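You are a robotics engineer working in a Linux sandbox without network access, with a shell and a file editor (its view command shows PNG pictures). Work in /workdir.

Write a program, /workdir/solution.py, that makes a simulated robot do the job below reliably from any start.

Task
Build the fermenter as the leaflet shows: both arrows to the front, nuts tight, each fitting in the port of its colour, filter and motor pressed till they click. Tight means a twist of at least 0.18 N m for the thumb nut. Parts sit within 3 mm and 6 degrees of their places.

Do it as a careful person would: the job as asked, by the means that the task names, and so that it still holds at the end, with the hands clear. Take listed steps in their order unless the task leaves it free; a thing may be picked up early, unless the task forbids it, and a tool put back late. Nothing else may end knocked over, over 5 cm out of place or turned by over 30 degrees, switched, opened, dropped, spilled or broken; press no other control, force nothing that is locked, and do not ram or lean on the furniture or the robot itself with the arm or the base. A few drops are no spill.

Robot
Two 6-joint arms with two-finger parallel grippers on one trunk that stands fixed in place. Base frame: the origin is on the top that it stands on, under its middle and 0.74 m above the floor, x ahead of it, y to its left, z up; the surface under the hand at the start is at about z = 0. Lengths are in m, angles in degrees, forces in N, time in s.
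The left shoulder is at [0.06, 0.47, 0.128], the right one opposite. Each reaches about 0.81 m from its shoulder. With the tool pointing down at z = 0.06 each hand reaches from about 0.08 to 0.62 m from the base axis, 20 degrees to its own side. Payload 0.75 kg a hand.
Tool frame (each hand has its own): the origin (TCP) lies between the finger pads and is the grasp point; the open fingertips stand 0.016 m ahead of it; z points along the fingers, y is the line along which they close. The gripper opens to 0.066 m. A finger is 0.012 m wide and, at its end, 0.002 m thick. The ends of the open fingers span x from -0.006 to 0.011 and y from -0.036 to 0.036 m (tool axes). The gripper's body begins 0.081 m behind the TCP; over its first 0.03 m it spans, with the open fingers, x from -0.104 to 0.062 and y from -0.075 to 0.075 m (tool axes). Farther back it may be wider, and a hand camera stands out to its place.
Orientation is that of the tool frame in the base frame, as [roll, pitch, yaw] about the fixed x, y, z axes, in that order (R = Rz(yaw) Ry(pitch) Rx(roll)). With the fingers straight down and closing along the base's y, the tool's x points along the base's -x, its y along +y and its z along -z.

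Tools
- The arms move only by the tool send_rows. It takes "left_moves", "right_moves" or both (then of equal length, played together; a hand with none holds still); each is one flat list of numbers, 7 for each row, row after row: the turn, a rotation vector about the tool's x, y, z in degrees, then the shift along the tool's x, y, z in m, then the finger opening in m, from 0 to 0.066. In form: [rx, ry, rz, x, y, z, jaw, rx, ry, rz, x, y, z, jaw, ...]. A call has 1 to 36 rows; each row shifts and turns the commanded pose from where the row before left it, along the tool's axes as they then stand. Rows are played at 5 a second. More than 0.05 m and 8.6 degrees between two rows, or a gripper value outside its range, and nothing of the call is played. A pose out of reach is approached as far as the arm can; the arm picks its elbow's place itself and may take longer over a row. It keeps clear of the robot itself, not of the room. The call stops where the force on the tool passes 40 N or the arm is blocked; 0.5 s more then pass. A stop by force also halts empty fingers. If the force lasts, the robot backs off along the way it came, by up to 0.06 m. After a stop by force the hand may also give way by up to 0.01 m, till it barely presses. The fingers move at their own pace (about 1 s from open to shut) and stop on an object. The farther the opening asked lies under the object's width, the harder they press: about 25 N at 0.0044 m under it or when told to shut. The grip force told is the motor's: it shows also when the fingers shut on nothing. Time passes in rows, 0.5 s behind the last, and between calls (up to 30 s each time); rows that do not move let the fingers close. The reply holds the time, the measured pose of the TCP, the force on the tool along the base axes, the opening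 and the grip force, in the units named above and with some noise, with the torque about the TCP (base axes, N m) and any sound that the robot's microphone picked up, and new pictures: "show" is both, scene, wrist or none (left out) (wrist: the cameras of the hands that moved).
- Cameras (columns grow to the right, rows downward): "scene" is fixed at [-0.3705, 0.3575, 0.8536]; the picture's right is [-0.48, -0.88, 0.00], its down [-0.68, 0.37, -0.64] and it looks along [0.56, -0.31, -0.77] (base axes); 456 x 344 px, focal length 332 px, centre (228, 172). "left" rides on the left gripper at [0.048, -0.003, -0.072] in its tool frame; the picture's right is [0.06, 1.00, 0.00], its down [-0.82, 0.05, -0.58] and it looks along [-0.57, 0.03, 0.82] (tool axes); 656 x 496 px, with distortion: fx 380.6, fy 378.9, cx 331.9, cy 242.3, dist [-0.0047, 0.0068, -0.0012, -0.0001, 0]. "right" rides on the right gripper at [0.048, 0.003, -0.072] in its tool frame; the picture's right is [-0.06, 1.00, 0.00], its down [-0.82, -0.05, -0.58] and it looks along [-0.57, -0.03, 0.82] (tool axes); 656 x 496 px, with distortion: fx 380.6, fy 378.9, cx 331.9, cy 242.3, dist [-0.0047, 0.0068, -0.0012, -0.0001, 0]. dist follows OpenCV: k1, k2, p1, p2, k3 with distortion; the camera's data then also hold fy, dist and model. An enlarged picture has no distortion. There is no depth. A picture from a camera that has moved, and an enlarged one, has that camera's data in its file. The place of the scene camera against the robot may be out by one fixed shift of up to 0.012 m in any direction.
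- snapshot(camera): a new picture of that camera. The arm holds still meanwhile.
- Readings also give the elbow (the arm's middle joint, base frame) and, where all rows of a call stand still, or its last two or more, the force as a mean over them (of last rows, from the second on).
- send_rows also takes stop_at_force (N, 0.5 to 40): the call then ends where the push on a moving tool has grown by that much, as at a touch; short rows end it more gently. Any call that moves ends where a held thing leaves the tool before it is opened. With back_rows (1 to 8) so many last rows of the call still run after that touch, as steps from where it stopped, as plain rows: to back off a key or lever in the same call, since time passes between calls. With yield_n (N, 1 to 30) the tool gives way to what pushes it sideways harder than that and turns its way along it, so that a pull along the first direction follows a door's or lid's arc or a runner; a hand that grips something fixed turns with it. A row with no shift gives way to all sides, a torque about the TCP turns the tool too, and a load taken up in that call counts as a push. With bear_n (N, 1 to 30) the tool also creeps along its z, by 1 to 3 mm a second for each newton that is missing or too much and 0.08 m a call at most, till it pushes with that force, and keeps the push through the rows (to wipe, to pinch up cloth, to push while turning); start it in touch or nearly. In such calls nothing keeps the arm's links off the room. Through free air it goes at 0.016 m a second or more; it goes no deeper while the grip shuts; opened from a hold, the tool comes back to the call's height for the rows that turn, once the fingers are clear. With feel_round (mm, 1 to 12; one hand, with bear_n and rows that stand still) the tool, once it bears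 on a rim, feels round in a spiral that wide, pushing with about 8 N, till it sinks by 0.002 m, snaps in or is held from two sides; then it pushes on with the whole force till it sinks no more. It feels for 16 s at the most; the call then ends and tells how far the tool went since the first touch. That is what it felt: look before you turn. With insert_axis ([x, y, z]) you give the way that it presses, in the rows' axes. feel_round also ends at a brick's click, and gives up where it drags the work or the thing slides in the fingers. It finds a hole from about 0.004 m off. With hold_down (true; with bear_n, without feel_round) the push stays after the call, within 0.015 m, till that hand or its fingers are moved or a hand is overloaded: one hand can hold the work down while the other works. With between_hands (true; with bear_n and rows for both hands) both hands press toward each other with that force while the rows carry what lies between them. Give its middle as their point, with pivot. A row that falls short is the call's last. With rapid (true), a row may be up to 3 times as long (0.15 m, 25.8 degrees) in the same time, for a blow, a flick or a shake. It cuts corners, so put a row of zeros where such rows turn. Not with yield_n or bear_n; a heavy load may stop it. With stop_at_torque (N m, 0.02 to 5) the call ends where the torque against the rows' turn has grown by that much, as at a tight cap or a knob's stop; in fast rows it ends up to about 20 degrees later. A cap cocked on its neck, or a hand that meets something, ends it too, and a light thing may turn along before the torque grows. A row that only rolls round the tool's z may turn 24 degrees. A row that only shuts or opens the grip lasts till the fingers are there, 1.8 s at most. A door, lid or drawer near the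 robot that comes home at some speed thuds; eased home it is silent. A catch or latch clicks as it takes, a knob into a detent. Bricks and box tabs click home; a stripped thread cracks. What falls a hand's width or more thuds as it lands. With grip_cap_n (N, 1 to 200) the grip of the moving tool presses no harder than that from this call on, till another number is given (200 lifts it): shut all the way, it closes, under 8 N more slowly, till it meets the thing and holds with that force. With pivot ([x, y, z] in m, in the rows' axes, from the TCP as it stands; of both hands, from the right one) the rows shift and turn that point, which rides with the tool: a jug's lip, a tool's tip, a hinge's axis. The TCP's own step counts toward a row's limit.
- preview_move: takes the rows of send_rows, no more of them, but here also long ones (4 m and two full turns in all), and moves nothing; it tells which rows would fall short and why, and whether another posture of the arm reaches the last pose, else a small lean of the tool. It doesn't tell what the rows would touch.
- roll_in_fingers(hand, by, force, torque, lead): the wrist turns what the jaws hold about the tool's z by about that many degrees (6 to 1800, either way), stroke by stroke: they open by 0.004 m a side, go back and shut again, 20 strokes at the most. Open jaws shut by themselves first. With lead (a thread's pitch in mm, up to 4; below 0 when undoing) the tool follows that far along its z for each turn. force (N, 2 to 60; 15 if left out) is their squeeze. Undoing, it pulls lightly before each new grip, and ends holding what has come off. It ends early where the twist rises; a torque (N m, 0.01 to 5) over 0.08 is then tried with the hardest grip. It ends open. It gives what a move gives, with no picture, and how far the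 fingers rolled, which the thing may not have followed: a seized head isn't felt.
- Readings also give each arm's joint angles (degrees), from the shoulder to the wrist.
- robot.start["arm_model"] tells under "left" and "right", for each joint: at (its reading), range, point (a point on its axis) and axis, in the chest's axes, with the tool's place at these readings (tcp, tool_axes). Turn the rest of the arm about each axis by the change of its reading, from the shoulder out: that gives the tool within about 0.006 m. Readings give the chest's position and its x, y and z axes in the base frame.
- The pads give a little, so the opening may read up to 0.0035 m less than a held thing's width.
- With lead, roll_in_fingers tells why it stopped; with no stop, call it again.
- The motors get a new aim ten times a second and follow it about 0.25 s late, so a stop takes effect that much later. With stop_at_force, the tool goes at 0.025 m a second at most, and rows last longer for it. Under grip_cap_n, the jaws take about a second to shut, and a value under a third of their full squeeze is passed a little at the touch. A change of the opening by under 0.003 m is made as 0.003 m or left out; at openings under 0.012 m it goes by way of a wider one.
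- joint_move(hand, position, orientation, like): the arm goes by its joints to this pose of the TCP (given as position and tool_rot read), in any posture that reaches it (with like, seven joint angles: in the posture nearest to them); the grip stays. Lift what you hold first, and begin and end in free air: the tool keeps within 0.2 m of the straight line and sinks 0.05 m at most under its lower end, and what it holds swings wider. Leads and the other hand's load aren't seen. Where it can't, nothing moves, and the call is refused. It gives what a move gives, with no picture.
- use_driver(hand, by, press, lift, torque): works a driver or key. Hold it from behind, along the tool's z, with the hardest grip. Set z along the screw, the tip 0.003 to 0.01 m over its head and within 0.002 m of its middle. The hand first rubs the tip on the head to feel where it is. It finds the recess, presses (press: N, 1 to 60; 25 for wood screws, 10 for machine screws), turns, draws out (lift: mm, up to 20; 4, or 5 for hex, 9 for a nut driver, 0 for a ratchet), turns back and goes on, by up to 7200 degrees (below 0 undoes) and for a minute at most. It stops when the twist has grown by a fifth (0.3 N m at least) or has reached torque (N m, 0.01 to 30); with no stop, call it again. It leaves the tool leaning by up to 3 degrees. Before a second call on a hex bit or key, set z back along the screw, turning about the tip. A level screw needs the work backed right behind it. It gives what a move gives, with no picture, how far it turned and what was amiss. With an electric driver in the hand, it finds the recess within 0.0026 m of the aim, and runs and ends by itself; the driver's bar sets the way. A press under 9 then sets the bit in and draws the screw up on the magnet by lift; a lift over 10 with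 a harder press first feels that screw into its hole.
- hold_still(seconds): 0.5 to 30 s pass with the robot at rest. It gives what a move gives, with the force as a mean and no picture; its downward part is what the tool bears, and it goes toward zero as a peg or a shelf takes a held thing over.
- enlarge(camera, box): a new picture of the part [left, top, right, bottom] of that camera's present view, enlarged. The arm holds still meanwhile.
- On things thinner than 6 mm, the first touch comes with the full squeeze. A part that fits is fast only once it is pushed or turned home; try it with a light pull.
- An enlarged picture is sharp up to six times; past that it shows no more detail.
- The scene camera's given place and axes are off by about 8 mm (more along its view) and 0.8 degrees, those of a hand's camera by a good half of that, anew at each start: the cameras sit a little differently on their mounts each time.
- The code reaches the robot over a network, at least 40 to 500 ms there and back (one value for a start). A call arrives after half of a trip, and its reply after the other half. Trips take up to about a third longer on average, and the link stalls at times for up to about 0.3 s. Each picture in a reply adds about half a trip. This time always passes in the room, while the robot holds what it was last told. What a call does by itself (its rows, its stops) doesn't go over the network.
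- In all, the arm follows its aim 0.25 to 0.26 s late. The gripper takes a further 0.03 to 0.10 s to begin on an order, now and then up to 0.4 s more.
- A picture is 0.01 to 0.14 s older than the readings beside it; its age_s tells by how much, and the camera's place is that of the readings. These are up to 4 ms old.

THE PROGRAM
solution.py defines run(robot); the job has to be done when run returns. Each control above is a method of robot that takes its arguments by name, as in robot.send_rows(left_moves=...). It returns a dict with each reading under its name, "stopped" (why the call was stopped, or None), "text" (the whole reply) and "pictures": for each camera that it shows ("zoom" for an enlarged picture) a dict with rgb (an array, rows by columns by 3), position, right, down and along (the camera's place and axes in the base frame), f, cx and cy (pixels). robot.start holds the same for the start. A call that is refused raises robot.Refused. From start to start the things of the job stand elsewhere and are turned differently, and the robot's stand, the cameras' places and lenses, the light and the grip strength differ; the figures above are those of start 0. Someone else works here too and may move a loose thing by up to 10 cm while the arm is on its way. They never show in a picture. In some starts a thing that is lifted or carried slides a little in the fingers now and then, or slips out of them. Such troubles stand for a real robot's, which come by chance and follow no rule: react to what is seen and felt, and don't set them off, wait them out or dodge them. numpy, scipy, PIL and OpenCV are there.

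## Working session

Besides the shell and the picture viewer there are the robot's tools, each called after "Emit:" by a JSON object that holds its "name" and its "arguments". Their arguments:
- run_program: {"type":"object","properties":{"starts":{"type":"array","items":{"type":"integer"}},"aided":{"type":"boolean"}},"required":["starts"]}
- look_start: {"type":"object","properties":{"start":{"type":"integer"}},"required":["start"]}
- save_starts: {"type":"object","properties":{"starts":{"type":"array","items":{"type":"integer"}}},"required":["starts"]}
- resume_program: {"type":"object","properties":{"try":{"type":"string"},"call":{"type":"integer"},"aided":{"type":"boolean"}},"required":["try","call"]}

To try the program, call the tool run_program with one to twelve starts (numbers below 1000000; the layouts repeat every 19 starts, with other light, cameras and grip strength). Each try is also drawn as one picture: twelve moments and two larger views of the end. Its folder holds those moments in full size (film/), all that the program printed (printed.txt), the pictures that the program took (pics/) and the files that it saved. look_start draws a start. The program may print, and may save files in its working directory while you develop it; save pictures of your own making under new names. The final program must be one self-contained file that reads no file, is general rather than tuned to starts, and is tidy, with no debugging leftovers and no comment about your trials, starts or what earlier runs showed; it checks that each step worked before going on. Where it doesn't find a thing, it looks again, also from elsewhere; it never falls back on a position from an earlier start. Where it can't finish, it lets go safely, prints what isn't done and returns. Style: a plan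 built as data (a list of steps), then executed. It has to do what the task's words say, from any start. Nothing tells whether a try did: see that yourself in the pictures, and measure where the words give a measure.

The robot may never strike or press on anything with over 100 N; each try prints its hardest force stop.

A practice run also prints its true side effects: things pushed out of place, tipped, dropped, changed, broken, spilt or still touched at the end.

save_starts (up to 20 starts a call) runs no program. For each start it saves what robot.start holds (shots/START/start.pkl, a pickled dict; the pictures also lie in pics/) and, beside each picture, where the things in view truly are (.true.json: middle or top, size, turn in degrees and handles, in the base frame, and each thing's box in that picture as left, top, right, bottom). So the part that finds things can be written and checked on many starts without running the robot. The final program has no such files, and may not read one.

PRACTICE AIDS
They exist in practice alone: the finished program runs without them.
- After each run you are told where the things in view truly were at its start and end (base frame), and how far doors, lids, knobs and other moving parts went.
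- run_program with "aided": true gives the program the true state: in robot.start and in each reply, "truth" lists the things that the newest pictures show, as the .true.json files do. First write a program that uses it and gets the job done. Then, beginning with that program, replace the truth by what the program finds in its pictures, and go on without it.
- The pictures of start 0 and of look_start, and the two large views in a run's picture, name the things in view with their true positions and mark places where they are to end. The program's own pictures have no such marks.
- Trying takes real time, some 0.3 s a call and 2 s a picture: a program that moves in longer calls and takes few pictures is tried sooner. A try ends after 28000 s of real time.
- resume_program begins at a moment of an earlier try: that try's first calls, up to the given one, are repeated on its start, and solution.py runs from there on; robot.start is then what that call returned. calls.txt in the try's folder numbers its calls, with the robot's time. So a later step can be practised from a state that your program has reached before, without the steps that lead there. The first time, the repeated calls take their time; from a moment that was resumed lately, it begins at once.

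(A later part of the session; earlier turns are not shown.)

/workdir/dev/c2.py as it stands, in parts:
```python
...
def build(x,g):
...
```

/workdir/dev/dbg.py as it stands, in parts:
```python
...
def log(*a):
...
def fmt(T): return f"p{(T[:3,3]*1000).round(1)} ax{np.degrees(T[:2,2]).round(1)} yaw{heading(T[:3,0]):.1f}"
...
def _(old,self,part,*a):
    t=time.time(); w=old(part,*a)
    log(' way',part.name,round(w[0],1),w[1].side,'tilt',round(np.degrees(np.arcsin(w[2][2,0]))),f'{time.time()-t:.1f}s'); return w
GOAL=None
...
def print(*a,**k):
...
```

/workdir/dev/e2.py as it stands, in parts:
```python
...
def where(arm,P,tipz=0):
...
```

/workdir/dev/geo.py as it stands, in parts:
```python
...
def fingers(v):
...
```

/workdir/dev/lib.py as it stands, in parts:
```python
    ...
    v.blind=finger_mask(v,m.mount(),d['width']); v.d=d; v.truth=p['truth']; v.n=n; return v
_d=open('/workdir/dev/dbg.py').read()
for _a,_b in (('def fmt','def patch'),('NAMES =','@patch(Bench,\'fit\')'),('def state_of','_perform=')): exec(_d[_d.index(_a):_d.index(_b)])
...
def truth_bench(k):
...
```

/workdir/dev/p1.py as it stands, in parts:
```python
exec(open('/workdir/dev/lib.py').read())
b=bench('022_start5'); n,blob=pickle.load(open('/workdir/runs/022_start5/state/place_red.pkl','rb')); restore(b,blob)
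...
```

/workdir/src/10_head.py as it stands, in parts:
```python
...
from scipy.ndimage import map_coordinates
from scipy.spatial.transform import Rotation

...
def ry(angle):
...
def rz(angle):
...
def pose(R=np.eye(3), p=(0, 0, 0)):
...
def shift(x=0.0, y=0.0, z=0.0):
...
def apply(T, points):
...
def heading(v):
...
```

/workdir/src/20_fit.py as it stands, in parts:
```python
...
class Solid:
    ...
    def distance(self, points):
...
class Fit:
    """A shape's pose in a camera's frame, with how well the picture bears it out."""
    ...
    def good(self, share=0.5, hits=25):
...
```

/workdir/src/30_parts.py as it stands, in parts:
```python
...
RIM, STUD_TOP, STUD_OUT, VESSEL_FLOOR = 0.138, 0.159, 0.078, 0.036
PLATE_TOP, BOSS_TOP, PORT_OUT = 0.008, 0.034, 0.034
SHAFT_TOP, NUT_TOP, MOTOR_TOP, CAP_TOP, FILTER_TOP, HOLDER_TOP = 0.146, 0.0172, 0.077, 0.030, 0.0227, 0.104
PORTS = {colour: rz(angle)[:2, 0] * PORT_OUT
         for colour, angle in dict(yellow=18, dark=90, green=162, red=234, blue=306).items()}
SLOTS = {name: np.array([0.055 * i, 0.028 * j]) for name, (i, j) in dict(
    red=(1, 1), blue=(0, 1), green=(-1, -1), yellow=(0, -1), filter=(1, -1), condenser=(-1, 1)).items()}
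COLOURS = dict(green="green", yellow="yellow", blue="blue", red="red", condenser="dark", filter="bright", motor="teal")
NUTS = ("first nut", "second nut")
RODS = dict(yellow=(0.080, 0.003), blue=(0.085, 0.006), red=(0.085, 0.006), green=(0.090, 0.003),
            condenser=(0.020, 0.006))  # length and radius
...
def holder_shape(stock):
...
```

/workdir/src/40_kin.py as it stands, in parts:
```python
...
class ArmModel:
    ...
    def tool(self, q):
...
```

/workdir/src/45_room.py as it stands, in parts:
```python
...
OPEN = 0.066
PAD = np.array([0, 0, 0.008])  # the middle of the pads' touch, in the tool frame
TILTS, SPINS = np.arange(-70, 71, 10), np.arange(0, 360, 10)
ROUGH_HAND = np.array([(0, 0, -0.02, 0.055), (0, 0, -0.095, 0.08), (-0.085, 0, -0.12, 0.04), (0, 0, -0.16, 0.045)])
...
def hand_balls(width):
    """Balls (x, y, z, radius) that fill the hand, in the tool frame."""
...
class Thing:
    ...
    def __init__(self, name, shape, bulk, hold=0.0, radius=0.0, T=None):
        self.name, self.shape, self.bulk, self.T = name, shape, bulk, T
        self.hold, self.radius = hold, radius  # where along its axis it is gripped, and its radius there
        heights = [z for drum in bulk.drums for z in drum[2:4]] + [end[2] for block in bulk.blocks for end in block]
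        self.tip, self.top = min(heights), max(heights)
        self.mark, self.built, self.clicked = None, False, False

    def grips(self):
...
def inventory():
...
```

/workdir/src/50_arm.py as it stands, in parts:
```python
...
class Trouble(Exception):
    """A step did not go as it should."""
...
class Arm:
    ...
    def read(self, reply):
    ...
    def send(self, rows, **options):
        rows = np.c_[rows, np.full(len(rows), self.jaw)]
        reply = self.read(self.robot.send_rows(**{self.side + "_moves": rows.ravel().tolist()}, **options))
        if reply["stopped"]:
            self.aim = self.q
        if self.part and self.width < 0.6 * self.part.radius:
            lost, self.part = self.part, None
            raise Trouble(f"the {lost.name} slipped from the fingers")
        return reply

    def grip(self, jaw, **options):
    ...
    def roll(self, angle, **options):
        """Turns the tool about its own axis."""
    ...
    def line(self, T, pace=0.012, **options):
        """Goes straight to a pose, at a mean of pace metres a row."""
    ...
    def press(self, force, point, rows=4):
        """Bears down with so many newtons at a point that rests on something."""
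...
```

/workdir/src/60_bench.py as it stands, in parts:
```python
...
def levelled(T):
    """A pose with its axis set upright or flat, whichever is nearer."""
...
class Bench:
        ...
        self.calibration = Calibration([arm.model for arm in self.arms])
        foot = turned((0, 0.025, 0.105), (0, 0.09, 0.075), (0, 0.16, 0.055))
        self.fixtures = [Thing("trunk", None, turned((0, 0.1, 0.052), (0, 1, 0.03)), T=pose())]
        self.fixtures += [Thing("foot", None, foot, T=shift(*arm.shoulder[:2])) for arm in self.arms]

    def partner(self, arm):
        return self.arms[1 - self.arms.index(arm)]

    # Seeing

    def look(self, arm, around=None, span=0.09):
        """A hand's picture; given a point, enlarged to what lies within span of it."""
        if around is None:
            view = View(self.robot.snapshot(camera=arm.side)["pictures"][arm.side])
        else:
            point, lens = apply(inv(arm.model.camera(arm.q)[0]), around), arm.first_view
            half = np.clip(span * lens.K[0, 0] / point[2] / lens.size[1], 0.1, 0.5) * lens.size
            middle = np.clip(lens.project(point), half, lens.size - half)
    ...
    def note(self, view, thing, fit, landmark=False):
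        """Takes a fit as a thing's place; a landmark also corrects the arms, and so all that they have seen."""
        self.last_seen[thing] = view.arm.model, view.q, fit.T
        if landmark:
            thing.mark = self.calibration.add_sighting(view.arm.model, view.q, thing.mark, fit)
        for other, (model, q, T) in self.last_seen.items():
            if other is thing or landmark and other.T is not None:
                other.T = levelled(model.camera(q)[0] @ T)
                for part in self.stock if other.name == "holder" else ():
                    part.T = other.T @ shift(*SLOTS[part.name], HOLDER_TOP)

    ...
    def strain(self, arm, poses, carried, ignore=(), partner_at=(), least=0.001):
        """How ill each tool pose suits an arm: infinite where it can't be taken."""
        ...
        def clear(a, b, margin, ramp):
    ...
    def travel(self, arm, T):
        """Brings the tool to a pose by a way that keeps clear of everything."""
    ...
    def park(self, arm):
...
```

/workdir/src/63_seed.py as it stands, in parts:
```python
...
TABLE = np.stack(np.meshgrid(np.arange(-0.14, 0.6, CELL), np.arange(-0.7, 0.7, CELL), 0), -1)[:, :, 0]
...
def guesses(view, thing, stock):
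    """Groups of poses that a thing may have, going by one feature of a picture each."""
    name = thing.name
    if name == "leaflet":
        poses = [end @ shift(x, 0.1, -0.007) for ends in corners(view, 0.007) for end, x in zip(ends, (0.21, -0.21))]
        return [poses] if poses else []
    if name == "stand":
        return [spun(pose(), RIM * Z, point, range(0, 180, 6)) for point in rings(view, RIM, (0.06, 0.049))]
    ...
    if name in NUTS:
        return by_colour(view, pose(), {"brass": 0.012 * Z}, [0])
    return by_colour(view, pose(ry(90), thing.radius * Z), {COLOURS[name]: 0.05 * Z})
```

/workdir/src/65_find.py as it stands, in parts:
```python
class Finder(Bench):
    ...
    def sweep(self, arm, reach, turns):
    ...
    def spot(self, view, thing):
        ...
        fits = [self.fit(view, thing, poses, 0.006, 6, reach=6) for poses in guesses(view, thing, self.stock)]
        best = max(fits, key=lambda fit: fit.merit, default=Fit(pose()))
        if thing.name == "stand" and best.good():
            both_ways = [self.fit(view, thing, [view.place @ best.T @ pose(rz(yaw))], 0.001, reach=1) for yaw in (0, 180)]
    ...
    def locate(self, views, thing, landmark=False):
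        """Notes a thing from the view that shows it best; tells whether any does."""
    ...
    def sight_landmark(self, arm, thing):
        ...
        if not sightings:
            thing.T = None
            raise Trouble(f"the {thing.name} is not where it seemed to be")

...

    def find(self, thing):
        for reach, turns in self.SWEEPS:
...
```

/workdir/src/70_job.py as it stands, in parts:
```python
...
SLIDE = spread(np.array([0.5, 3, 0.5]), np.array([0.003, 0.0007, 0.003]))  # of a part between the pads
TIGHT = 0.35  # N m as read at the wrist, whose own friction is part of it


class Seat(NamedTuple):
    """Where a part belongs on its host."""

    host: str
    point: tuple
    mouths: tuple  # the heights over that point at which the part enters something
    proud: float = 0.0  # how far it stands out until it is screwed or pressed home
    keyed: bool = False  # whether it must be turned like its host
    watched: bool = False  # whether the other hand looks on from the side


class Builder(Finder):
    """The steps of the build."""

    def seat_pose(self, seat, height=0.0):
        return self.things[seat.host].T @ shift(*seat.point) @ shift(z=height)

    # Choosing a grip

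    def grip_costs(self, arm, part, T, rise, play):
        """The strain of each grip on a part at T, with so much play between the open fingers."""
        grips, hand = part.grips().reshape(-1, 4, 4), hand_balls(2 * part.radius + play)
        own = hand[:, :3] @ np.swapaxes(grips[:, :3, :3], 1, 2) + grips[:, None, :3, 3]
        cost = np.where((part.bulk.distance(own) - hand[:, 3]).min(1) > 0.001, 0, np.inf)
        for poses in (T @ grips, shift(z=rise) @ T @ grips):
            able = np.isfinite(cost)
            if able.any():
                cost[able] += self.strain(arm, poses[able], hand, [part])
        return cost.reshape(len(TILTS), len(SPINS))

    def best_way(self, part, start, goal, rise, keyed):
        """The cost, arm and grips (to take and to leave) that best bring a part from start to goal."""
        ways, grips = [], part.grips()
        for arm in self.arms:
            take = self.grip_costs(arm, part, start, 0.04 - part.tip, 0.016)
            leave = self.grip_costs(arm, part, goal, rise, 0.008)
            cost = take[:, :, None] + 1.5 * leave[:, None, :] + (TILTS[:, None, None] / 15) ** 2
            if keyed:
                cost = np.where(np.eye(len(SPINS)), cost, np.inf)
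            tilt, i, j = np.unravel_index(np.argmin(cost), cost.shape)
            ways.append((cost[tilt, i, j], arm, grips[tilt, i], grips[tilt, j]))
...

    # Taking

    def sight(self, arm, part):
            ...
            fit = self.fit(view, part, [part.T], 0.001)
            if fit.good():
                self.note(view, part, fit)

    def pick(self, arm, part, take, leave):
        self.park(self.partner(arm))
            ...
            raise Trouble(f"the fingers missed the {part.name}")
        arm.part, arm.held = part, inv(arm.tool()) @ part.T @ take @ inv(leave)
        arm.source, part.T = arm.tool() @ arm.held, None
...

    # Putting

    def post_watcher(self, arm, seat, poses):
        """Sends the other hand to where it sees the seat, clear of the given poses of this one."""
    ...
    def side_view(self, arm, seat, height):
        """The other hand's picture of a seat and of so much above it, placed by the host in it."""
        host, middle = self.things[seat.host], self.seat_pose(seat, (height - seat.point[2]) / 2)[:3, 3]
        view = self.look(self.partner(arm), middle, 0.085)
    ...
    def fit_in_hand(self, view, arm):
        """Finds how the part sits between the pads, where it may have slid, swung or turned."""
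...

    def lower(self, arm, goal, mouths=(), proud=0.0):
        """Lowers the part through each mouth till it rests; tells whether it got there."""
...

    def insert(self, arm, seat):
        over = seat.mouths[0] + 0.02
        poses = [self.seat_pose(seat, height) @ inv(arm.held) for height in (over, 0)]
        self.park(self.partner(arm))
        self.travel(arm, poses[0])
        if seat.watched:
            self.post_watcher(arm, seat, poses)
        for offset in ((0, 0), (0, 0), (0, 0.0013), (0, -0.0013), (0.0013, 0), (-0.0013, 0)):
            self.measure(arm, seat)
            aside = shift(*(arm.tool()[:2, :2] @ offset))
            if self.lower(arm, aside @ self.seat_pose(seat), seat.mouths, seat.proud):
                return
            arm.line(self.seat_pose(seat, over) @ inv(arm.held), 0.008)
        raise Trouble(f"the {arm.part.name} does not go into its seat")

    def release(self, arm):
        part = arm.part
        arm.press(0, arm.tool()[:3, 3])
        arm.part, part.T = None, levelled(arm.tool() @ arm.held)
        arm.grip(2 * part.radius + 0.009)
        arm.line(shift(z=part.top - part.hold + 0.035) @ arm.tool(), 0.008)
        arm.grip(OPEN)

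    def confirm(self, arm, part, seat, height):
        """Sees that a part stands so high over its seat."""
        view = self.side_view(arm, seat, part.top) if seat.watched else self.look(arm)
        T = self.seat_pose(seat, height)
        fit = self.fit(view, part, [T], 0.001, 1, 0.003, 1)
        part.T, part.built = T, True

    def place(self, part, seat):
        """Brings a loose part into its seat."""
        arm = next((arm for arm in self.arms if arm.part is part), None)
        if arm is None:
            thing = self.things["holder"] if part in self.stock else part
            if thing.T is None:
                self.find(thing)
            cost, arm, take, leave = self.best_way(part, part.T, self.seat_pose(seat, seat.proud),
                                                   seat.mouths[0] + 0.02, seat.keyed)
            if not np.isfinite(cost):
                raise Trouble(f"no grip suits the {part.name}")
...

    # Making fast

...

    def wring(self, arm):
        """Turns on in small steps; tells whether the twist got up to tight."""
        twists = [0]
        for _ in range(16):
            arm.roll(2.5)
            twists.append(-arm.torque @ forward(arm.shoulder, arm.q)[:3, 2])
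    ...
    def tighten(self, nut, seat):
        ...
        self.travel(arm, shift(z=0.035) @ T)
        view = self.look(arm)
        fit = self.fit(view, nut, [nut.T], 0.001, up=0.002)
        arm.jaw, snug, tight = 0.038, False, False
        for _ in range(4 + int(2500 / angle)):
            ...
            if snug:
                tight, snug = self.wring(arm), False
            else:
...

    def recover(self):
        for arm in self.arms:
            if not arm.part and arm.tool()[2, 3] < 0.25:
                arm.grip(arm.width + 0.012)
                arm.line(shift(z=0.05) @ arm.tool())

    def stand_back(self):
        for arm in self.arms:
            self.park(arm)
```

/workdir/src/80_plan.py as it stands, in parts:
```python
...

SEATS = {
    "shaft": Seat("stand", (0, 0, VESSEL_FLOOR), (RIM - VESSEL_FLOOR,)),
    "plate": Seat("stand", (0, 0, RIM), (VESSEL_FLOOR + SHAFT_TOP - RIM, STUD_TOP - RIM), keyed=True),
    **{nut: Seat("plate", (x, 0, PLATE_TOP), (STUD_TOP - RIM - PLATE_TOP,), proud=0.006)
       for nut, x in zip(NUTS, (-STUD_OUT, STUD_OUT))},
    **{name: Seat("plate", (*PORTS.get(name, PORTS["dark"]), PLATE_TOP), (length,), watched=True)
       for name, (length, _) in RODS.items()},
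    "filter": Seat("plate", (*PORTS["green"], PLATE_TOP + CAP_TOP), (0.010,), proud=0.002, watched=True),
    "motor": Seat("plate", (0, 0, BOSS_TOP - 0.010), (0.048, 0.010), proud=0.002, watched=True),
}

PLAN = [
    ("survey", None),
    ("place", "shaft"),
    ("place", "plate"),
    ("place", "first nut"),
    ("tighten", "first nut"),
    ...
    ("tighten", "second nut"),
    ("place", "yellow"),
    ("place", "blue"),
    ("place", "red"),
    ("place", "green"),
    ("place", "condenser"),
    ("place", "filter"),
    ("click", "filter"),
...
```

```bash
cd /workdir && cp -r src src_old2 && python - <<'E'
import re
def sub(f,a,b,n=1):
    s=open(f).read(); assert s.count(a)>=1,(f,a); open(f,'w').write(s.replace(a,b) if n==0 else s.replace(a,b,n))
def between(f,a,b,new):
    s=open(f).read(); i=s.index(a); j=s.index(b,i) if b else len(s); open(f,'w').write(s[:i]+new+s[j:])
open('dev/ed.py','w').write('''def sub(f,a,b,n=1):
    f=__import__('glob').glob(f'/workdir/src/{f}*')[0] if '/' not in f else f
    s=open(f).read(); assert s.count(a)>=1,(f,a); open(f,'w').write(s.replace(a,b) if n==0 else s.replace(a,b,n))
def between(f,a,b,new):
    f=__import__('glob').glob(f'/workdir/src/{f}*')[0] if '/' not in f else f
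    s=open(f).read(); i=s.index(a); j=s.index(b,i) if b else len(s); open(f,'w').write(s[:i]+new+s[j:])
''')
exec(open('dev/ed.py').read())
sub('45','np.arange(-70, 71, 10)','np.arange(-110, 111, 10)')
sub('45','''        self.mark, self.built, self.clicked = None, False, False
''','''        self.mark, self.lost, self.clicked = None, T is None, False

    def lying(self):
        """The pose in which a turned part lies on its side, with its axis toward x."""
        rims = np.array([(z, radius) for *_, low, high, radius in self.bulk.drums for z in (low, high)])
        masses = [(high - low) * radius ** 2 for *_, low, high, radius in self.bulk.drums]
        middle, leans = np.average(rims[:, 0], weights=np.repeat(masses, 2)), np.arange(-25, 25, 0.25)
        heights = ((rims - (middle, 0)) @ (np.sin(np.radians(leans)), np.cos(np.radians(leans)))).max(0)
        best = np.argmin(heights + 1e-4 * np.abs(leans))
        return pose(ry(90 + leans[best]), heights[best] * Z) @ shift(z=-middle)
''')
sub('60','''    # Seeing
''','''    def restock(self, parts):
        self.stock, self.things["holder"].shape = parts, holder_shape([part.name for part in parts])

    def room(self, points, thing):
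        """How far points are from everything but one thing."""
        others = [other for other in [*self.things.values(), *self.fixtures] if other is not thing and not other.lost]
        return np.min([other.bulk.distance(apply(inv(other.T), points)) for other in others if other.T is not None], 0)

    # Seeing
''')
sub('60','''        self.last_seen[thing] = view.arm.model, view.q, fit.T
''','''        thing.lost, self.last_seen[thing] = False, (view.arm.model, view.q, fit.T)
''')
sub('60','''                    part.T = other.T @ shift(*SLOTS[part.name], HOLDER_TOP)''','''                    part.lost, part.T = False, other.T @ shift(*SLOTS[part.name], HOLDER_TOP)''')
sub('65','''        best = max(fits, key=lambda fit: fit.merit, default=Fit(pose()))
''','''        fits = [fit for fit in fits if self.room(apply(view.place @ fit.T, 0.005 * Z), thing) > 0.002]
        best = max(fits, key=lambda fit: fit.merit, default=Fit(pose()))
''')
sub('65','pose(ry(90), thing.radius * Z), {COLOURS[name]: 0.05 * Z})','thing.lying(), {COLOURS[name]: 0.85 * thing.hold * Z})')
between('65','    def find(self, thing):',None,'''    def search_views(self, thing):
        """Pictures of where a thing last was, then of the whole table."""
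        near = thing.T[:3, 3] * (1, 1, 0)
        arms = sorted(self.arms, key=lambda arm: norm(arm.shoulder - near))
        turn = -np.sign(arms[0].shoulder[1]) * heading(near - arms[0].shoulder)
        yield from self.sweep(arms[0], np.clip(norm((near - arms[0].shoulder)[:2]) - 0.06, 0.15, 0.36), [turn])
        for reach, turns in self.SWEEPS:
            for arm in arms:
                yield from self.sweep(arm, reach, turns)

    def find(self, thing):
        if not any(self.locate([view], thing) for view in self.search_views(thing)):
            raise Trouble(f"the {thing.name} is nowhere to be seen")
''')
between('70','class Seat(','    # Taking','''class Seat(NamedTuple):
    """Where a part belongs on its host, or where it can rest on the bare table."""

    host: str
    T: np.ndarray  # the part's pose in the host's frame
    mouths: tuple = ()  # the heights over that pose at which the part enters something
    proud: float = 0.0  # how far it stands out until it is screwed or pressed home
    keyed: bool = False  # whether its turn about its axis matters
    watched: bool = False  # whether the other hand looks on from the side

    def over(self):
        """The height from which a part is let down into the seat."""
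        return max(self.mouths, default=0.01) + 0.02


class Builder(Finder):
    """The steps of the build."""

    def seat_pose(self, seat, height=0.0):
        return shift(z=height) @ (self.things[seat.host].T if seat.host else pose()) @ seat.T

    # Choosing a way

    def grip_costs(self, arm, part, T, rise, play):
        """The strain of each grip on a part at T, with so much play between the open fingers."""
        grips, hand = part.grips().reshape(-1, 4, 4), hand_balls(2 * part.radius + play)
        own = hand[:, :3] @ np.swapaxes(grips[:, :3, :3], 1, 2) + grips[:, None, :3, 3]
        cost = np.where((part.bulk.distance(own) - hand[:, 3]).min(1) > 0.001, 20 * (T @ grips)[:, 2, 1] ** 2, np.inf)
        for poses in (T @ grips, shift(z=rise) @ T @ grips):
            able = np.isfinite(cost)
            if able.any():
                cost[able] += self.strain(arm, poses[able], hand, [part])
        return cost.reshape(len(TILTS), len(SPINS))

    def rests(self, part):
        """Seats in which a part can be left for a while: its slot in the holder, and free places on the table."""
        seats, attitudes = [], []
        if part.name in SLOTS:
            seats.append(Seat("holder", shift(*SLOTS[part.name], HOLDER_TOP), (max(-part.tip, 0.009),)))
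        else:
            attitudes += [pose(rz(yaw)) for yaw in range(0, 360, 45 if part.name == "plate" else 360)]
        if part.name != "plate":
            attitudes += [pose(rz(yaw)) @ part.lying() for yaw in range(0, 360, 45)]
        spots = TABLE[80:240:10, 100:600:10].reshape(-1, 3)
        room = np.minimum(self.room(spots + 0.01 * Z, part), 0.13)
        for arm in self.arms:
            spot = spots[np.argmax(room - 0.3 * np.abs(norm(spots - arm.shoulder, axis=1) - 0.35))]
            seats += [Seat("", shift(*spot) @ attitude, keyed=part.name == "plate") for attitude in attitudes]
        return seats

    def best_way(self, part, seat):
        """The arm, grip and stop of a part's first move; it is laid down and taken anew where one grip won't do."""
        for stops in ([seat], [*self.rests(part), seat]):
            take = [self.grip_costs(arm, part, part.T, 0.04 - part.tip * part.T[2, 2], 0.016) for arm in self.arms]
            costs = np.array([take] + [[self.grip_costs(arm, part, self.seat_pose(stop, stop.proud), stop.over(),
                                                        0.008 if stop is seat else 0.016) for arm in self.arms]
                                       for stop in stops])
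            costs[-1] = 1.5 * costs[-1] + (TILTS[:, None] / 15) ** 2
            shared = costs if seat.keyed else costs.min(-1, keepdims=True)
            moves = (shared[:, None] + shared).min((2, 3, 4)) + REGRIP
            total = moves[0, 1:] + shortest_path(moves, indices=len(stops))[1:]
            if total.min() < 3 * REGRIP:
                break
        if np.isinf(total.min()):
            raise Trouble(f"no grip suits the {part.name}")
        side, tilt, spin = np.unravel_index(np.argmin(costs[0] + shared[1 + np.argmin(total)]), costs[0].shape)
        self.total = total.min()
        return self.arms[side], part.grips()[tilt, spin], stops[np.argmin(total)]

''')
sub('70','TIGHT = 0.35','REGRIP = 8  # what one more move of a part costs, in the measure of an arm\'s strain\nTIGHT = 0.35')
sub('10','from scipy.spatial','from scipy.sparse.csgraph import shortest_path\nfrom scipy.spatial')
sub('70','''            thing.T = None
            raise Trouble(f"the {thing.name} is not where it was")''','''            thing.lost = True
            raise Trouble(f"the {thing.name} is not where it was")''')
sub('70','def pick(self, arm, part, take, leave)','def pick(self, arm, part, take)')
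between('70','        arm.part, arm.held = part, inv(arm.tool())','    # Putting','''        rise = 0.04 - part.tip * part.T[2, 2]
        arm.part, arm.held, part.T = part, inv(arm.tool()) @ part.T, None
        self.restock([other for other in self.stock if other is not part])
        arm.line(shift(z=rise) @ arm.tool(), 0.008)

''')
sub('70','(height - seat.point[2]) / 2','(height - seat.T[2, 3]) / 2')
between('70','        if fit.good():\n            arm.held = shift(*PAD)','    def lower(','''        if fit.good() or fit.good(0.75, 10):
            arm.held = shift(*PAD) @ inv(pads) @ fit.T
        return fit

    def measure(self, arm, seat):
        """Finds the host under the hand, and the part in it."""
        view, host, held = self.look(arm), self.things.get(seat.host), arm.held
        if host:
            fit = self.fit(view, host, [host.T], 0.001, 0.3)
            if fit.good(0.6, 80):
                self.note(view, host, fit)
        if seat.watched:
            self.fit_in_hand(self.side_view(arm, seat, seat.over() + 0.02), arm)
        if arm.held is held:
            self.fit_in_hand(view, arm)

''')
between('70','    def insert(self, arm, seat):','    # Making fast','''    def insert(self, arm, seat):
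        poses = [self.seat_pose(seat, height) @ inv(arm.held) for height in (seat.over(), 0)]
        self.park(self.partner(arm))
        self.travel(arm, poses[0])
        if seat.watched:
            self.post_watcher(arm, seat, poses)
        for offset in ((0, 0), (0, 0), (0, 0.0013), (0, -0.0013), (0.0013, 0), (-0.0013, 0)):
            self.measure(arm, seat)
            aside = shift(*(arm.tool()[:2, :2] @ offset))
            if self.lower(arm, aside @ self.seat_pose(seat), seat.mouths, seat.proud) or not seat.host:
                return
            arm.line(self.seat_pose(seat, seat.over()) @ inv(arm.held), 0.008)
        raise Trouble(f"the {arm.part.name} does not go into its seat")

    def release(self, arm):
        part = arm.part
        arm.press(0, arm.tool()[:3, 3])
        arm.part, part.T = None, levelled(arm.tool() @ arm.held)
        arm.grip(2 * part.radius + 0.009)
        arm.line(shift(z=part.top - part.hold + 0.035) @ arm.tool(), 0.008)
        arm.grip(OPEN)

    def put(self, arm, seats):
        """Leaves the part in that one of some seats, and turned that way, which suits the arm best."""
        choices, hand = [], hand_balls(2 * arm.part.radius + 0.008)
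        for seat in seats:
            helds = np.array([arm.held @ pose(rz(spin)) for spin in ([0] if seat.keyed else SPINS)])
            cost = sum(self.strain(arm, self.seat_pose(seat, height) @ inv(helds), hand, [arm.part], least=-0.002)
                       for height in (seat.proud, seat.over()))
            cost += 20 * (self.seat_pose(seat) @ inv(helds))[:, 2, 1] ** 2
            choices.append((cost.min(), seat, helds[np.argmin(cost)]))
        cost, seat, arm.held = min(choices, key=lambda choice: choice[0])
        if np.isinf(cost):
            raise Trouble(f"the {arm.side} arm cannot put the {arm.part.name} down")
        arm.heard = ""
        self.insert(arm, seat)
        self.release(arm)

    def confirm(self, arm, part, seat, height):
        """Sees that a part stands in its seat, and no more than so high over it."""
        view = self.side_view(arm, seat, part.top) if seat.watched else self.look(arm)
        part.T = self.seat_pose(seat, height)
        fit = self.fit(view, part, [part.T], 0.001, 1, 0.003, 1)
        if fit.count > 25 and fit.share < 0.3:
            part.lost = True
            raise Trouble(f"the {part.name} is not in its seat")
        if fit.good(0.7) and (view.place @ fit.T - part.T)[2, 3] > 0.003:
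            part.T = levelled(view.place @ fit.T)
            raise Trouble(f"the {part.name} stands too high")

    def place(self, part, seat):
        """Brings a loose part into its seat."""
        for _ in range(5):
            thing = self.things["holder"] if part in self.stock else part
            if thing.lost:
                self.find(thing)
            arm, take, stop = self.best_way(part, seat)
            self.pick(arm, part, take)
            self.put(arm, [stop])
            if stop is seat:
                part.clicked = "snap" in arm.heard
                return self.confirm(arm, part, seat, seat.proud)
        raise Trouble(f"the {part.name} gets no nearer to its seat")

''')
sub('70','''    def wring(self, arm):
        """Turns on in small steps; tells whether the twist got up to tight."""
        twists = [0]
        for _ in range(16):
            arm.roll(2.5)''','''    def wring(self, arm, angle):
        """Turns on in small steps, by an angle at most; tells whether the twist got up to tight."""
        twists = [0]
        for _ in range(int(angle / 3)):
            arm.roll(3)''')
sub('70','self.wring(arm), False','self.wring(arm, min(angle, 100)), False')
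sub('70','''        view = self.look(arm)
        fit = self.fit(view, nut, [nut.T], 0.001, up=0.002)
''','')
between('70','    def recover(self):',None,'''    def recover(self):
        """Frees both hands and lifts them clear."""
        for arm in self.arms:
            if arm.part:
                self.put(arm, self.rests(arm.part))
            elif arm.tool()[2, 3] < 0.25:
                arm.grip(arm.width + 0.012, grip_cap_n=200)
                arm.line(shift(z=0.05) @ arm.tool())

    def stand_back(self):
        self.recover()
        for arm in self.arms:
            self.park(arm)
''')
sub('50','''            lost, self.part = self.part, None
            raise Trouble(f"the {lost.name} slipped from the fingers")''','''            part, self.part = self.part, None
            part.lost, part.T = True, shift(*self.tool()[:2, 3], -1)
            raise Trouble(f"the {part.name} slipped from the fingers")''')
between('80','SEATS = {','PLAN = [','''SEATS = {
    "shaft": Seat("stand", shift(z=VESSEL_FLOOR), (RIM - VESSEL_FLOOR,)),
    "plate": Seat("stand", shift(z=RIM), (VESSEL_FLOOR + SHAFT_TOP - RIM, STUD_TOP - RIM), keyed=True),
    **{nut: Seat("plate", shift(x, 0, PLATE_TOP), (STUD_TOP - RIM - PLATE_TOP,), proud=0.006)
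       for nut, x in zip(NUTS, (-STUD_OUT, STUD_OUT))},
    **{name: Seat("plate", shift(*PORTS[COLOURS[name]], PLATE_TOP), (length,), watched=True)
       for name, (length, _) in RODS.items()},
    "filter": Seat("plate", shift(*PORTS["green"], PLATE_TOP + CAP_TOP), (0.010,), proud=0.002, watched=True),
    "motor": Seat("plate", shift(z=BOSS_TOP - 0.010), (0.048, 0.010), proud=0.002, watched=True),
}

''')
sub('80','''    ("place", "yellow"),
    ("place", "blue"),
    ("place", "red"),
''','''    ("place", "red"),
    ("place", "blue"),
    ("place", "yellow"),
''')
sub('dev/dbg.py',"""log(' way',part.name,round(w[0],1),w[1].side,'tilt',round(np.degrees(np.arcsin(w[2][2,0]))),f'{time.time()-t:.1f}s')""","""log(' way',part.name,fmt(self.seat_pose(w[2])),f'{self.total:.0f}'+(w[2].host[:1] or 'T'),w[0].side,'tilt',round(np.degrees(np.arctan2(w[1][2,0],-w[1][2,2]))),f'{time.time()-t:.1f}s')""")
sub('dev/lib.py',"    b.ts=ts\n","    b.ts=ts\n    for t in b.things.values(): t.lost=t.T is None\n")
E
cat > dev/p2.py <<'E'
exec(open('/workdir/dev/lib.py').read())
order=[n for s,n in PLAN if s=='place']
only=sys.argv[2].split(',') if len(sys.argv)>2 else order
for k in (eval(sys.argv[1]) if len(sys.argv)>1 else range(19)):
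    b=truth_bench(k); s=f'{k:2d} y{b.things["stand"].T[1,3]:+.2f} '
    for n in order:
        part,seat=b.things[n],SEATS[n]
        for hop in range(4*(n in only)):
            t=time.time()
            try: arm,take,stop=b.best_way(part,seat)
            except Trouble: s+=' FAIL'; break
            s+=f' {n[:3]} {b.total:.0f}{arm.side[0]}{np.degrees(np.arctan2(take[2,0],-take[2,2])):+.0f}'
            part.T=b.seat_pose(stop)
            if stop is seat: break
            s+=f'->{part.T[:3,3].round(2)}{part.T[:3,2].round(1)} {time.time()-t:.0f}s'
        part.T=b.seat_pose(seat)
    print(s,flush=True)
E
(python dev/p2.py "range(0,10)" motor > /tmp/a.txt 2>&1 & python dev/p2.py "range(10,19)" motor > /tmp/b.txt 2>&1; wait; cat /tmp/a.txt /tmp/b.txt); python - <<'E'
exec(open('/workdir/dev/lib.py').read())
for n,t in inventory().items():
    if t.hold and n!='plate': print(n,fmt(t.lying()),t.lying()[2,2].round(3))
E
```

```text
Traceback (most recent call last):
  File "/workdir/dev/p2.py", line 10, in <module>
    try: arm,take,stop=b.best_way(part,seat)
                       ~~~~~~~~~~^^^^^^^^^^^
TypeError: Builder.best_way() missing 3 required positional arguments: 'goal', 'rise', and 'keyed'
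Traceback (most recent call last):
  File "/workdir/dev/p2.py", line 10, in <module>
    try: arm,take,stop=b.best_way(part,seat)
                       ~~~~~~~~~~^^^^^^^^^^^
TypeError: Builder.best_way() missing 3 required positional arguments: 'goal', 'rise', and 'keyed'
shaft p[-27.9   0.   46.9] ax[54.9  0. ] yaw180.0 -0.288
motor p[-38.9   0.   18. ] ax[57.3  0. ] yaw0.0 0.0
first nut p[-8.6  0.  13.5] ax[57.3  0. ] yaw0.0 0.0
second nut p[-8.6  0.  13.5] ax[57.3  0. ] yaw0.0 0.0
red p[13.3  0.  10. ] ax[57.2  0. ] yaw0.0 0.044
blue p[13.3  0.  10. ] ax[57.2  0. ] yaw0.0 0.044
green p[-3.  0. 10.] ax[57.3  0. ] yaw0.0 0.0
yellow p[-5.1  0.  10. ] ax[57.3  0. ] yaw0.0 0.0
filter p[-15.3   0.   12.5] ax[57.3  0. ] yaw0.0 0.0
condenser p[-28.2   0.   11.4] ax[57.3  0. ] yaw0.0 0.0Traceback (most recent call last):
  File "<stdin>", line 46, in <module>
  File "<string>", line 3, in sub
AssertionError: ('/workdir/src/65_find.py', 'pose(ry(90), thing.radius * Z), {COLOURS[name]: 0.05 * Z})')
```

```bash
ls -t /tmp/bash_jobs.$UID/ | head -3; d=$(ls -td /tmp/bash_jobs.$UID/* | sed -n 2p); ls -la $d; grep -l "shortest_path" -r /tmp/bash_jobs.$UID /tmp/*.sh 2>/dev/null | head
```

```text
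79715248fa98
total 128
drwxr-xr-x 11 agent agent  4096 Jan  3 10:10 .
drwxr-xr-x 22 root  root   4096 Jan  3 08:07 ..
drwxr-xr-x  2 agent agent  4096 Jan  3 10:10 dev
drwxr-xr-x  2 agent agent  4096 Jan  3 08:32 out
drwxr-xr-x  2 agent agent  4096 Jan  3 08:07 pics
drwxr-xr-x 35 agent agent  4096 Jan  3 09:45 runs
drwxr-xr-x 22 agent agent  4096 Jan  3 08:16 shots
-rw-r--r--  1 agent agent 85084 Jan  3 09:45 solution.py
drwxr-xr-x  2 agent agent  4096 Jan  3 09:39 src
drwxr-xr-x  2 agent agent  4096 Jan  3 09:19 src_old1
drwxr-xr-x  2 agent agent  4096 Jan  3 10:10 src_old2
drwxr-xr-x  3 agent agent  4096 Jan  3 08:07 start0
```

```bash
cd /workdir && cat > dev/ed.py <<'E'
import glob
def _f(f): return glob.glob(f'/workdir/src/{f}*')[0] if '/' not in f else '/workdir/'+f
def sub(f,a,b,n=1):
    f=_f(f); s=open(f).read()
    if a not in s: print('!!!! NOT FOUND',f,a[:70]); return
    open(f,'w').write(s.replace(a,b) if n==0 else s.replace(a,b,n))
def between(f,a,b,new):
    f=_f(f); s=open(f).read()
    try: i=s.index(a); j=s.index(b,i) if b else len(s)
    except ValueError: print('!!!! NOT FOUND',f,a[:70]); open('/tmp/lost.txt','a').write(new); return
    open(f,'w').write(s[:i]+new+s[j:])
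E
python - <<'E'
exec(open('/workdir/dev/ed.py').read())
sub('63','pose(ry(90), thing.radius * Z), {COLOURS[name]: 0.05 * Z})','thing.lying(), {COLOURS[name]: 0.85 * thing.hold * Z})')
between('65','    def find(self, thing):',None,'''    def search_views(self, thing):
        """Pictures of where a thing last was, then of the whole table."""
        near = thing.T[:3, 3] * (1, 1, 0)
        arms = sorted(self.arms, key=lambda arm: norm(arm.shoulder - near))
        turn = -np.sign(arms[0].shoulder[1]) * heading(near - arms[0].shoulder)
        yield from self.sweep(arms[0], np.clip(norm((near - arms[0].shoulder)[:2]) - 0.06, 0.15, 0.36), [turn])
        for reach, turns in self.SWEEPS:
            for arm in arms:
                yield from self.sweep(arm, reach, turns)

    def find(self, thing):
        if not any(self.locate([view], thing) for view in self.search_views(thing)):
            raise Trouble(f"the {thing.name} is nowhere to be seen")
''')
between('70','class Seat(','    # Taking','''class Seat(NamedTuple):
    """Where a part belongs on its host, or where it can rest on the bare table."""

    host: str
    T: np.ndarray  # the part's pose in the host's frame
    mouths: tuple = ()  # the heights over that pose at which the part enters something
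    proud: float = 0.0  # how far it stands out until it is screwed or pressed home
    keyed: bool = False  # whether its turn about its axis matters
    watched: bool = False  # whether the other hand looks on from the side

    def over(self):
        """The height from which a part is let down into the seat."""
        return max(self.mouths, default=0.01) + 0.02


class Builder(Finder):
    """The steps of the build."""

    def seat_pose(self, seat, height=0.0):
        return shift(z=height) @ (self.things[seat.host].T if seat.host else pose()) @ seat.T

    # Choosing a way

    def grip_costs(self, arm, part, T, rise, play):
        """The strain of each grip on a part at T, with so much play between the open fingers."""
        grips, hand = part.grips().reshape(-1, 4, 4), hand_balls(2 * part.radius + play)
        own = hand[:, :3] @ np.swapaxes(grips[:, :3, :3], 1, 2) + grips[:, None, :3, 3]
        cost = np.where((part.bulk.distance(own) - hand[:, 3]).min(1) > 0.001, 20 * (T @ grips)[:, 2, 1] ** 2, np.inf)
        for poses in (T @ grips, shift(z=rise) @ T @ grips):
            able = np.isfinite(cost)
            if able.any():
                cost[able] += self.strain(arm, poses[able], hand, [part])
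        return cost.reshape(len(TILTS), len(SPINS))

    def rests(self, part):
        """Seats in which a part can be left for a while: its slot in the holder, and free places on the table."""
        seats, attitudes = [], []
        if part.name in SLOTS:
            seats.append(Seat("holder", shift(*SLOTS[part.name], HOLDER_TOP), (max(-part.tip, 0.009),)))
        else:
            attitudes += [pose(rz(yaw)) for yaw in range(0, 360, 45 if part.name == "plate" else 360)]
        if part.name != "plate":
            attitudes += [pose(rz(yaw)) @ part.lying() for yaw in range(0, 360, 45)]
        spots = TABLE[80:240:10, 100:600:10].reshape(-1, 3)
        room = np.minimum(self.room(spots + 0.01 * Z, part), 0.13)
        for arm in self.arms:
            spot = spots[np.argmax(room - 0.3 * np.abs(norm(spots - arm.shoulder, axis=1) - 0.35))]
            seats += [Seat("", shift(*spot) @ attitude, keyed=part.name == "plate") for attitude in attitudes]
        return seats

    def best_way(self, part, seat):
        """The arm, grip and stop of a part's first move; it is laid down and taken anew where one grip won't do."""
        for stops in ([seat], [*self.rests(part), seat]):
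            take = [self.grip_costs(arm, part, part.T, 0.04 - part.tip * part.T[2, 2], 0.016) for arm in self.arms]
            costs = np.array([take] + [[self.grip_costs(arm, part, self.seat_pose(stop, stop.proud), stop.over(),
                                                        0.008 if stop is seat else 0.016) for arm in self.arms]
                                       for stop in stops])
            costs[-1] = 1.5 * costs[-1] + (TILTS[:, None] / 15) ** 2
            shared = costs if seat.keyed else costs.min(-1, keepdims=True)
            moves = (shared[:, None] + shared).min((2, 3, 4)) + REGRIP
            total = moves[0, 1:] + shortest_path(moves, indices=len(stops))[1:]
            if total.min() < 3 * REGRIP:
                break
        if np.isinf(total.min()):
            raise Trouble(f"no grip suits the {part.name}")
        side, tilt, spin = np.unravel_index(np.argmin(costs[0] + shared[1 + np.argmin(total)]), costs[0].shape)
        self.total = total.min()
        return self.arms[side], part.grips()[tilt, spin], stops[np.argmin(total)]

''')
sub('70','TIGHT = 0.35','REGRIP = 8  # what one more move of a part costs, in the measure of an arm\'s strain\nTIGHT = 0.35')
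sub('10','from scipy.spatial','from scipy.sparse.csgraph import shortest_path\nfrom scipy.spatial')
sub('70','''            thing.T = None
            raise Trouble(f"the {thing.name} is not where it was")''','''            thing.lost = True
            raise Trouble(f"the {thing.name} is not where it was")''')
sub('70','def pick(self, arm, part, take, leave)','def pick(self, arm, part, take)')
between('70','        arm.part, arm.held = part, inv(arm.tool())','    # Putting','''        rise = 0.04 - part.tip * part.T[2, 2]
        arm.part, arm.held, part.T = part, inv(arm.tool()) @ part.T, None
        self.restock([other for other in self.stock if other is not part])
        arm.line(shift(z=rise) @ arm.tool(), 0.008)

''')
sub('70','(height - seat.point[2]) / 2','(height - seat.T[2, 3]) / 2')
between('70','        if fit.good():\n            arm.held = shift(*PAD)','    def lower(','''        if fit.good() or fit.good(0.75, 10):
            arm.held = shift(*PAD) @ inv(pads) @ fit.T
        return fit

    def measure(self, arm, seat):
        """Finds the host under the hand, and the part in it."""
        view, host, held = self.look(arm), self.things.get(seat.host), arm.held
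        if host:
            fit = self.fit(view, host, [host.T], 0.001, 0.3)
            if fit.good(0.6, 80):
                self.note(view, host, fit)
        if seat.watched:
            self.fit_in_hand(self.side_view(arm, seat, seat.over() + 0.02), arm)
        if arm.held is held:
            self.fit_in_hand(view, arm)

''')
between('70','    def insert(self, arm, seat):','    # Making fast','''    def insert(self, arm, seat):
        poses = [self.seat_pose(seat, height) @ inv(arm.held) for height in (seat.over(), 0)]
        self.park(self.partner(arm))
        self.travel(arm, poses[0])
        if seat.watched:
            self.post_watcher(arm, seat, poses)
        for offset in ((0, 0), (0, 0), (0, 0.0013), (0, -0.0013), (0.0013, 0), (-0.0013, 0)):
            self.measure(arm, seat)
            aside = shift(*(arm.tool()[:2, :2] @ offset))
            if self.lower(arm, aside @ self.seat_pose(seat), seat.mouths, seat.proud) or not seat.host:
                return
            arm.line(self.seat_pose(seat, seat.over()) @ inv(arm.held), 0.008)
        raise Trouble(f"the {arm.part.name} does not go into its seat")

    def release(self, arm):
        part = arm.part
        arm.press(0, arm.tool()[:3, 3])
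        arm.part, part.T = None, levelled(arm.tool() @ arm.held)
        arm.grip(2 * part.radius + 0.009)
        arm.line(shift(z=part.top - part.hold + 0.035) @ arm.tool(), 0.008)
        arm.grip(OPEN)

    def put(self, arm, seats):
        """Leaves the part in that one of some seats, and turned that way, which suits the arm best."""
        choices, hand = [], hand_balls(2 * arm.part.radius + 0.008)
        for seat in seats:
            helds = np.array([arm.held @ pose(rz(spin)) for spin in ([0] if seat.keyed else SPINS)])
            cost = sum(self.strain(arm, self.seat_pose(seat, height) @ inv(helds), hand, [arm.part], least=-0.002)
                       for height in (seat.proud, seat.over()))
            cost += 20 * (self.seat_pose(seat) @ inv(helds))[:, 2, 1] ** 2
            choices.append((cost.min(), seat, helds[np.argmin(cost)]))
        cost, seat, arm.held = min(choices, key=lambda choice: choice[0])
        if np.isinf(cost):
            raise Trouble(f"the {arm.side} arm cannot put the {arm.part.name} down")
        arm.heard = ""
        self.insert(arm, seat)
        self.release(arm)

    def confirm(self, arm, part, seat, height):
        """Sees that a part stands in its seat, and no more than so high over it."""
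        view = self.side_view(arm, seat, part.top) if seat.watched else self.look(arm)
        part.T = self.seat_pose(seat, height)
        fit = self.fit(view, part, [part.T], 0.001, 1, 0.003, 1)
        if fit.count > 25 and fit.share < 0.3:
            part.lost = True
            raise Trouble(f"the {part.name} is not in its seat")
        if fit.good(0.7) and (view.place @ fit.T - part.T)[2, 3] > 0.003:
            part.T = levelled(view.place @ fit.T)
            raise Trouble(f"the {part.name} stands too high")

    def place(self, part, seat):
        """Brings a loose part into its seat."""
        for _ in range(5):
            thing = self.things["holder"] if part in self.stock else part
            if thing.lost:
                self.find(thing)
            arm, take, stop = self.best_way(part, seat)
            self.pick(arm, part, take)
            self.put(arm, [stop])
            if stop is seat:
                part.clicked = "snap" in arm.heard
                return self.confirm(arm, part, seat, seat.proud)
        raise Trouble(f"the {part.name} gets no nearer to its seat")

''')
sub('70','''    def wring(self, arm):
        """Turns on in small steps; tells whether the twist got up to tight."""
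        twists = [0]
        for _ in range(16):
            arm.roll(2.5)''','''    def wring(self, arm, angle):
        """Turns on in small steps, by an angle at most; tells whether the twist got up to tight."""
        twists = [0]
        for _ in range(int(angle / 3)):
            arm.roll(3)''')
sub('70','self.wring(arm), False','self.wring(arm, min(angle, 100)), False')
sub('70','''        view = self.look(arm)
        fit = self.fit(view, nut, [nut.T], 0.001, up=0.002)
''','')
between('70','    def recover(self):',None,'''    def recover(self):
        """Frees both hands and lifts them clear."""
        for arm in self.arms:
            if arm.part:
                self.put(arm, self.rests(arm.part))
            elif arm.tool()[2, 3] < 0.25:
                arm.grip(arm.width + 0.012, grip_cap_n=200)
                arm.line(shift(z=0.05) @ arm.tool())

    def stand_back(self):
        self.recover()
        for arm in self.arms:
            self.park(arm)
''')
sub('50','''            lost, self.part = self.part, None
            raise Trouble(f"the {lost.name} slipped from the fingers")''','''            part, self.part = self.part, None
            part.lost, part.T = True, shift(*self.tool()[:2, 3], -1)
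            raise Trouble(f"the {part.name} slipped from the fingers")''')
between('80','SEATS = {','PLAN = [','''SEATS = {
    "shaft": Seat("stand", shift(z=VESSEL_FLOOR), (RIM - VESSEL_FLOOR,)),
    "plate": Seat("stand", shift(z=RIM), (VESSEL_FLOOR + SHAFT_TOP - RIM, STUD_TOP - RIM), keyed=True),
    **{nut: Seat("plate", shift(x, 0, PLATE_TOP), (STUD_TOP - RIM - PLATE_TOP,), proud=0.006)
       for nut, x in zip(NUTS, (-STUD_OUT, STUD_OUT))},
    **{name: Seat("plate", shift(*PORTS[COLOURS[name]], PLATE_TOP), (length,), watched=True)
       for name, (length, _) in RODS.items()},
    "filter": Seat("plate", shift(*PORTS["green"], PLATE_TOP + CAP_TOP), (0.010,), proud=0.002, watched=True),
    "motor": Seat("plate", shift(z=BOSS_TOP - 0.010), (0.048, 0.010), proud=0.002, watched=True),
}

''')
sub('80','''    ("place", "yellow"),
    ("place", "blue"),
    ("place", "red"),
''','''    ("place", "red"),
    ("place", "blue"),
    ("place", "yellow"),
''')
sub('dev/dbg.py',"""log(' way',part.name,round(w[0],1),w[1].side,'tilt',round(np.degrees(np.arcsin(w[2][2,0]))),f'{time.time()-t:.1f}s')""","""log(' way',part.name,fmt(self.seat_pose(w[2])),f'{self.total:.0f}'+(w[2].host[:1] or 'T'),w[0].side,'tilt',round(np.degrees(np.arctan2(w[1][2,0],-w[1][2,2]))),f'{time.time()-t:.1f}s')""")
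sub('dev/lib.py',"    b.ts=ts\n","    b.ts=ts\n    for t in b.things.values(): t.lost=t.T is None\n")
E
python -c "
exec(open('/workdir/dev/lib.py').read()); print(TABLE.shape,TABLE[0,0],TABLE[1,0],TABLE[0,1])"
```

```text
(700, 370, 3) [-0.14 -0.7   0.  ] [-0.14  -0.698  0.   ] [-0.138 -0.7    0.   ]
```

```bash
cd /workdir && python - <<'E'
exec(open('/workdir/dev/ed.py').read())
sub('70','TABLE[80:240:10, 100:600:10].reshape(-1, 3)','np.mgrid[0.04:0.35:0.02, -0.54:0.55:0.02, 0:1].reshape(3, -1).T')
E
(python dev/p2.py "range(0,10)" motor > /tmp/a.txt 2>&1 & python dev/p2.py "range(10,19)" motor > /tmp/b.txt 2>&1; wait; cat /tmp/a.txt /tmp/b.txt)
```

```text
 0 y-0.05  mot 24r+30
 1 y-0.05  mot 26r-70->[ 0.34 -0.54  0.  ][0. 0. 1.] 4s mot 11r-0
 2 y-0.05  mot 25r+50->[ 0.34 -0.54  0.  ][0. 0. 1.] 4s mot 11r-0
 3 y-0.05  mot 37r-100->[ 0.31 -0.51  0.02][ 0.7 -0.7  0. ] 4s mot 24r+30
 4 y-0.05  mot 27r+60->[ 0.34 -0.54  0.  ][0. 0. 1.] 4s mot 11r-0
 5 y+0.05  mot 26l+60->[0.22 0.28 0.  ][0. 0. 1.] 4s mot 12l-0
 6 y-0.05  mot 24r+30
 7 y-0.05  mot 27r-50
 8 y+0.05  mot 37r+100->[ 0.08 -0.18  0.02][-1.  0.  0.] 4s mot 25r+30
 9 y-0.05  mot 35r-80->[ 0.34 -0.54  0.  ][0. 0. 1.] 4s mot 11r-0
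10 y+0.05  mot 31r+60->[ 0.04 -0.18  0.  ][0. 0. 1.] 4s mot 14r-20
11 y-0.05  mot 36r+110->[ 0.31 -0.57  0.02][0.7 0.7 0. ] 4s mot 23r+30
12 y-0.05  mot 35r-80->[ 0.34 -0.54  0.  ][0. 0. 1.] 4s mot 11r-0
13 y-0.05  mot 25r-60->[ 0.34 -0.54  0.  ][0. 0. 1.] 4s mot 11r-0
14 y-0.05  mot 24r+30
15 y+0.00  mot 24r-50
16 y-0.05  mot 29r-80->[ 0.34 -0.54  0.  ][0. 0. 1.] 4s mot 11r-0
17 y-0.05  mot 26r+60->[ 0.34 -0.54  0.  ][0. 0. 1.] 4s mot 11r-0
18 y-0.05  mot 26r+60->[ 0.34 -0.54  0.  ][0. 0. 1.] 4s mot 11r-0
```

```bash
cd /workdir && python - <<'E'
exec(open('/workdir/dev/ed.py').read())
sub('70','np.mgrid[0.04:0.35:0.02, -0.54:0.55:0.02, 0:1]','np.mgrid[0.04:0.33:0.02, -0.5:0.51:0.02, 0:1]')
E
(python dev/p2.py "[1,3,8,9,11]" motor > /tmp/a.txt 2>&1 & python dev/p2.py "[5,12]" > /tmp/b.txt 2>&1; wait; cat /tmp/a.txt /tmp/b.txt); cat src/*.py dev/dbg.py > solution.py; python -m pyflakes solution.py 2>/dev/null | head
```

```text
 1 y-0.05  mot 26r-70->[ 0.04 -0.24  0.  ][0. 0. 1.] 4s mot 11r-0
 3 y-0.05  mot 37r-100->[ 0.29 -0.47  0.02][ 0.7 -0.7  0. ] 4s mot 24r+30
 8 y+0.05  mot 37r+100->[ 0.08 -0.18  0.02][-1.  0.  0.] 4s mot 25r+30
 9 y-0.05  mot 35r-80->[ 0.04 -0.24  0.  ][0. 0. 1.] 4s mot 11r-0
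11 y-0.05  mot 36r+100->[ 0.32 -0.46  0.02][-0. -1.  0.] 4s mot 24r+30
 5 y+0.05  sha 12l-0 pla 12l-0 fir 13l+10 sec 13l-0 red 21r-30 blu 13r-10 yel 13r-10 gre 28r+30 con 13r-10 fil 15r-20 mot 26l+60->[0.22 0.28 0.  ][0. 0. 1.] 5s mot 12l-0
12 y-0.05  sha 14l-20 pla 13l-10 fir 13l-0 sec 19l+30 red 13r-0 blu 12r-0 yel 12r-0 gre 13r-0 con 11r-0 fil 12r-0 mot 35r-80->[ 0.14 -0.26  0.  ][0. 0. 1.] 4s mot 11r-0
```

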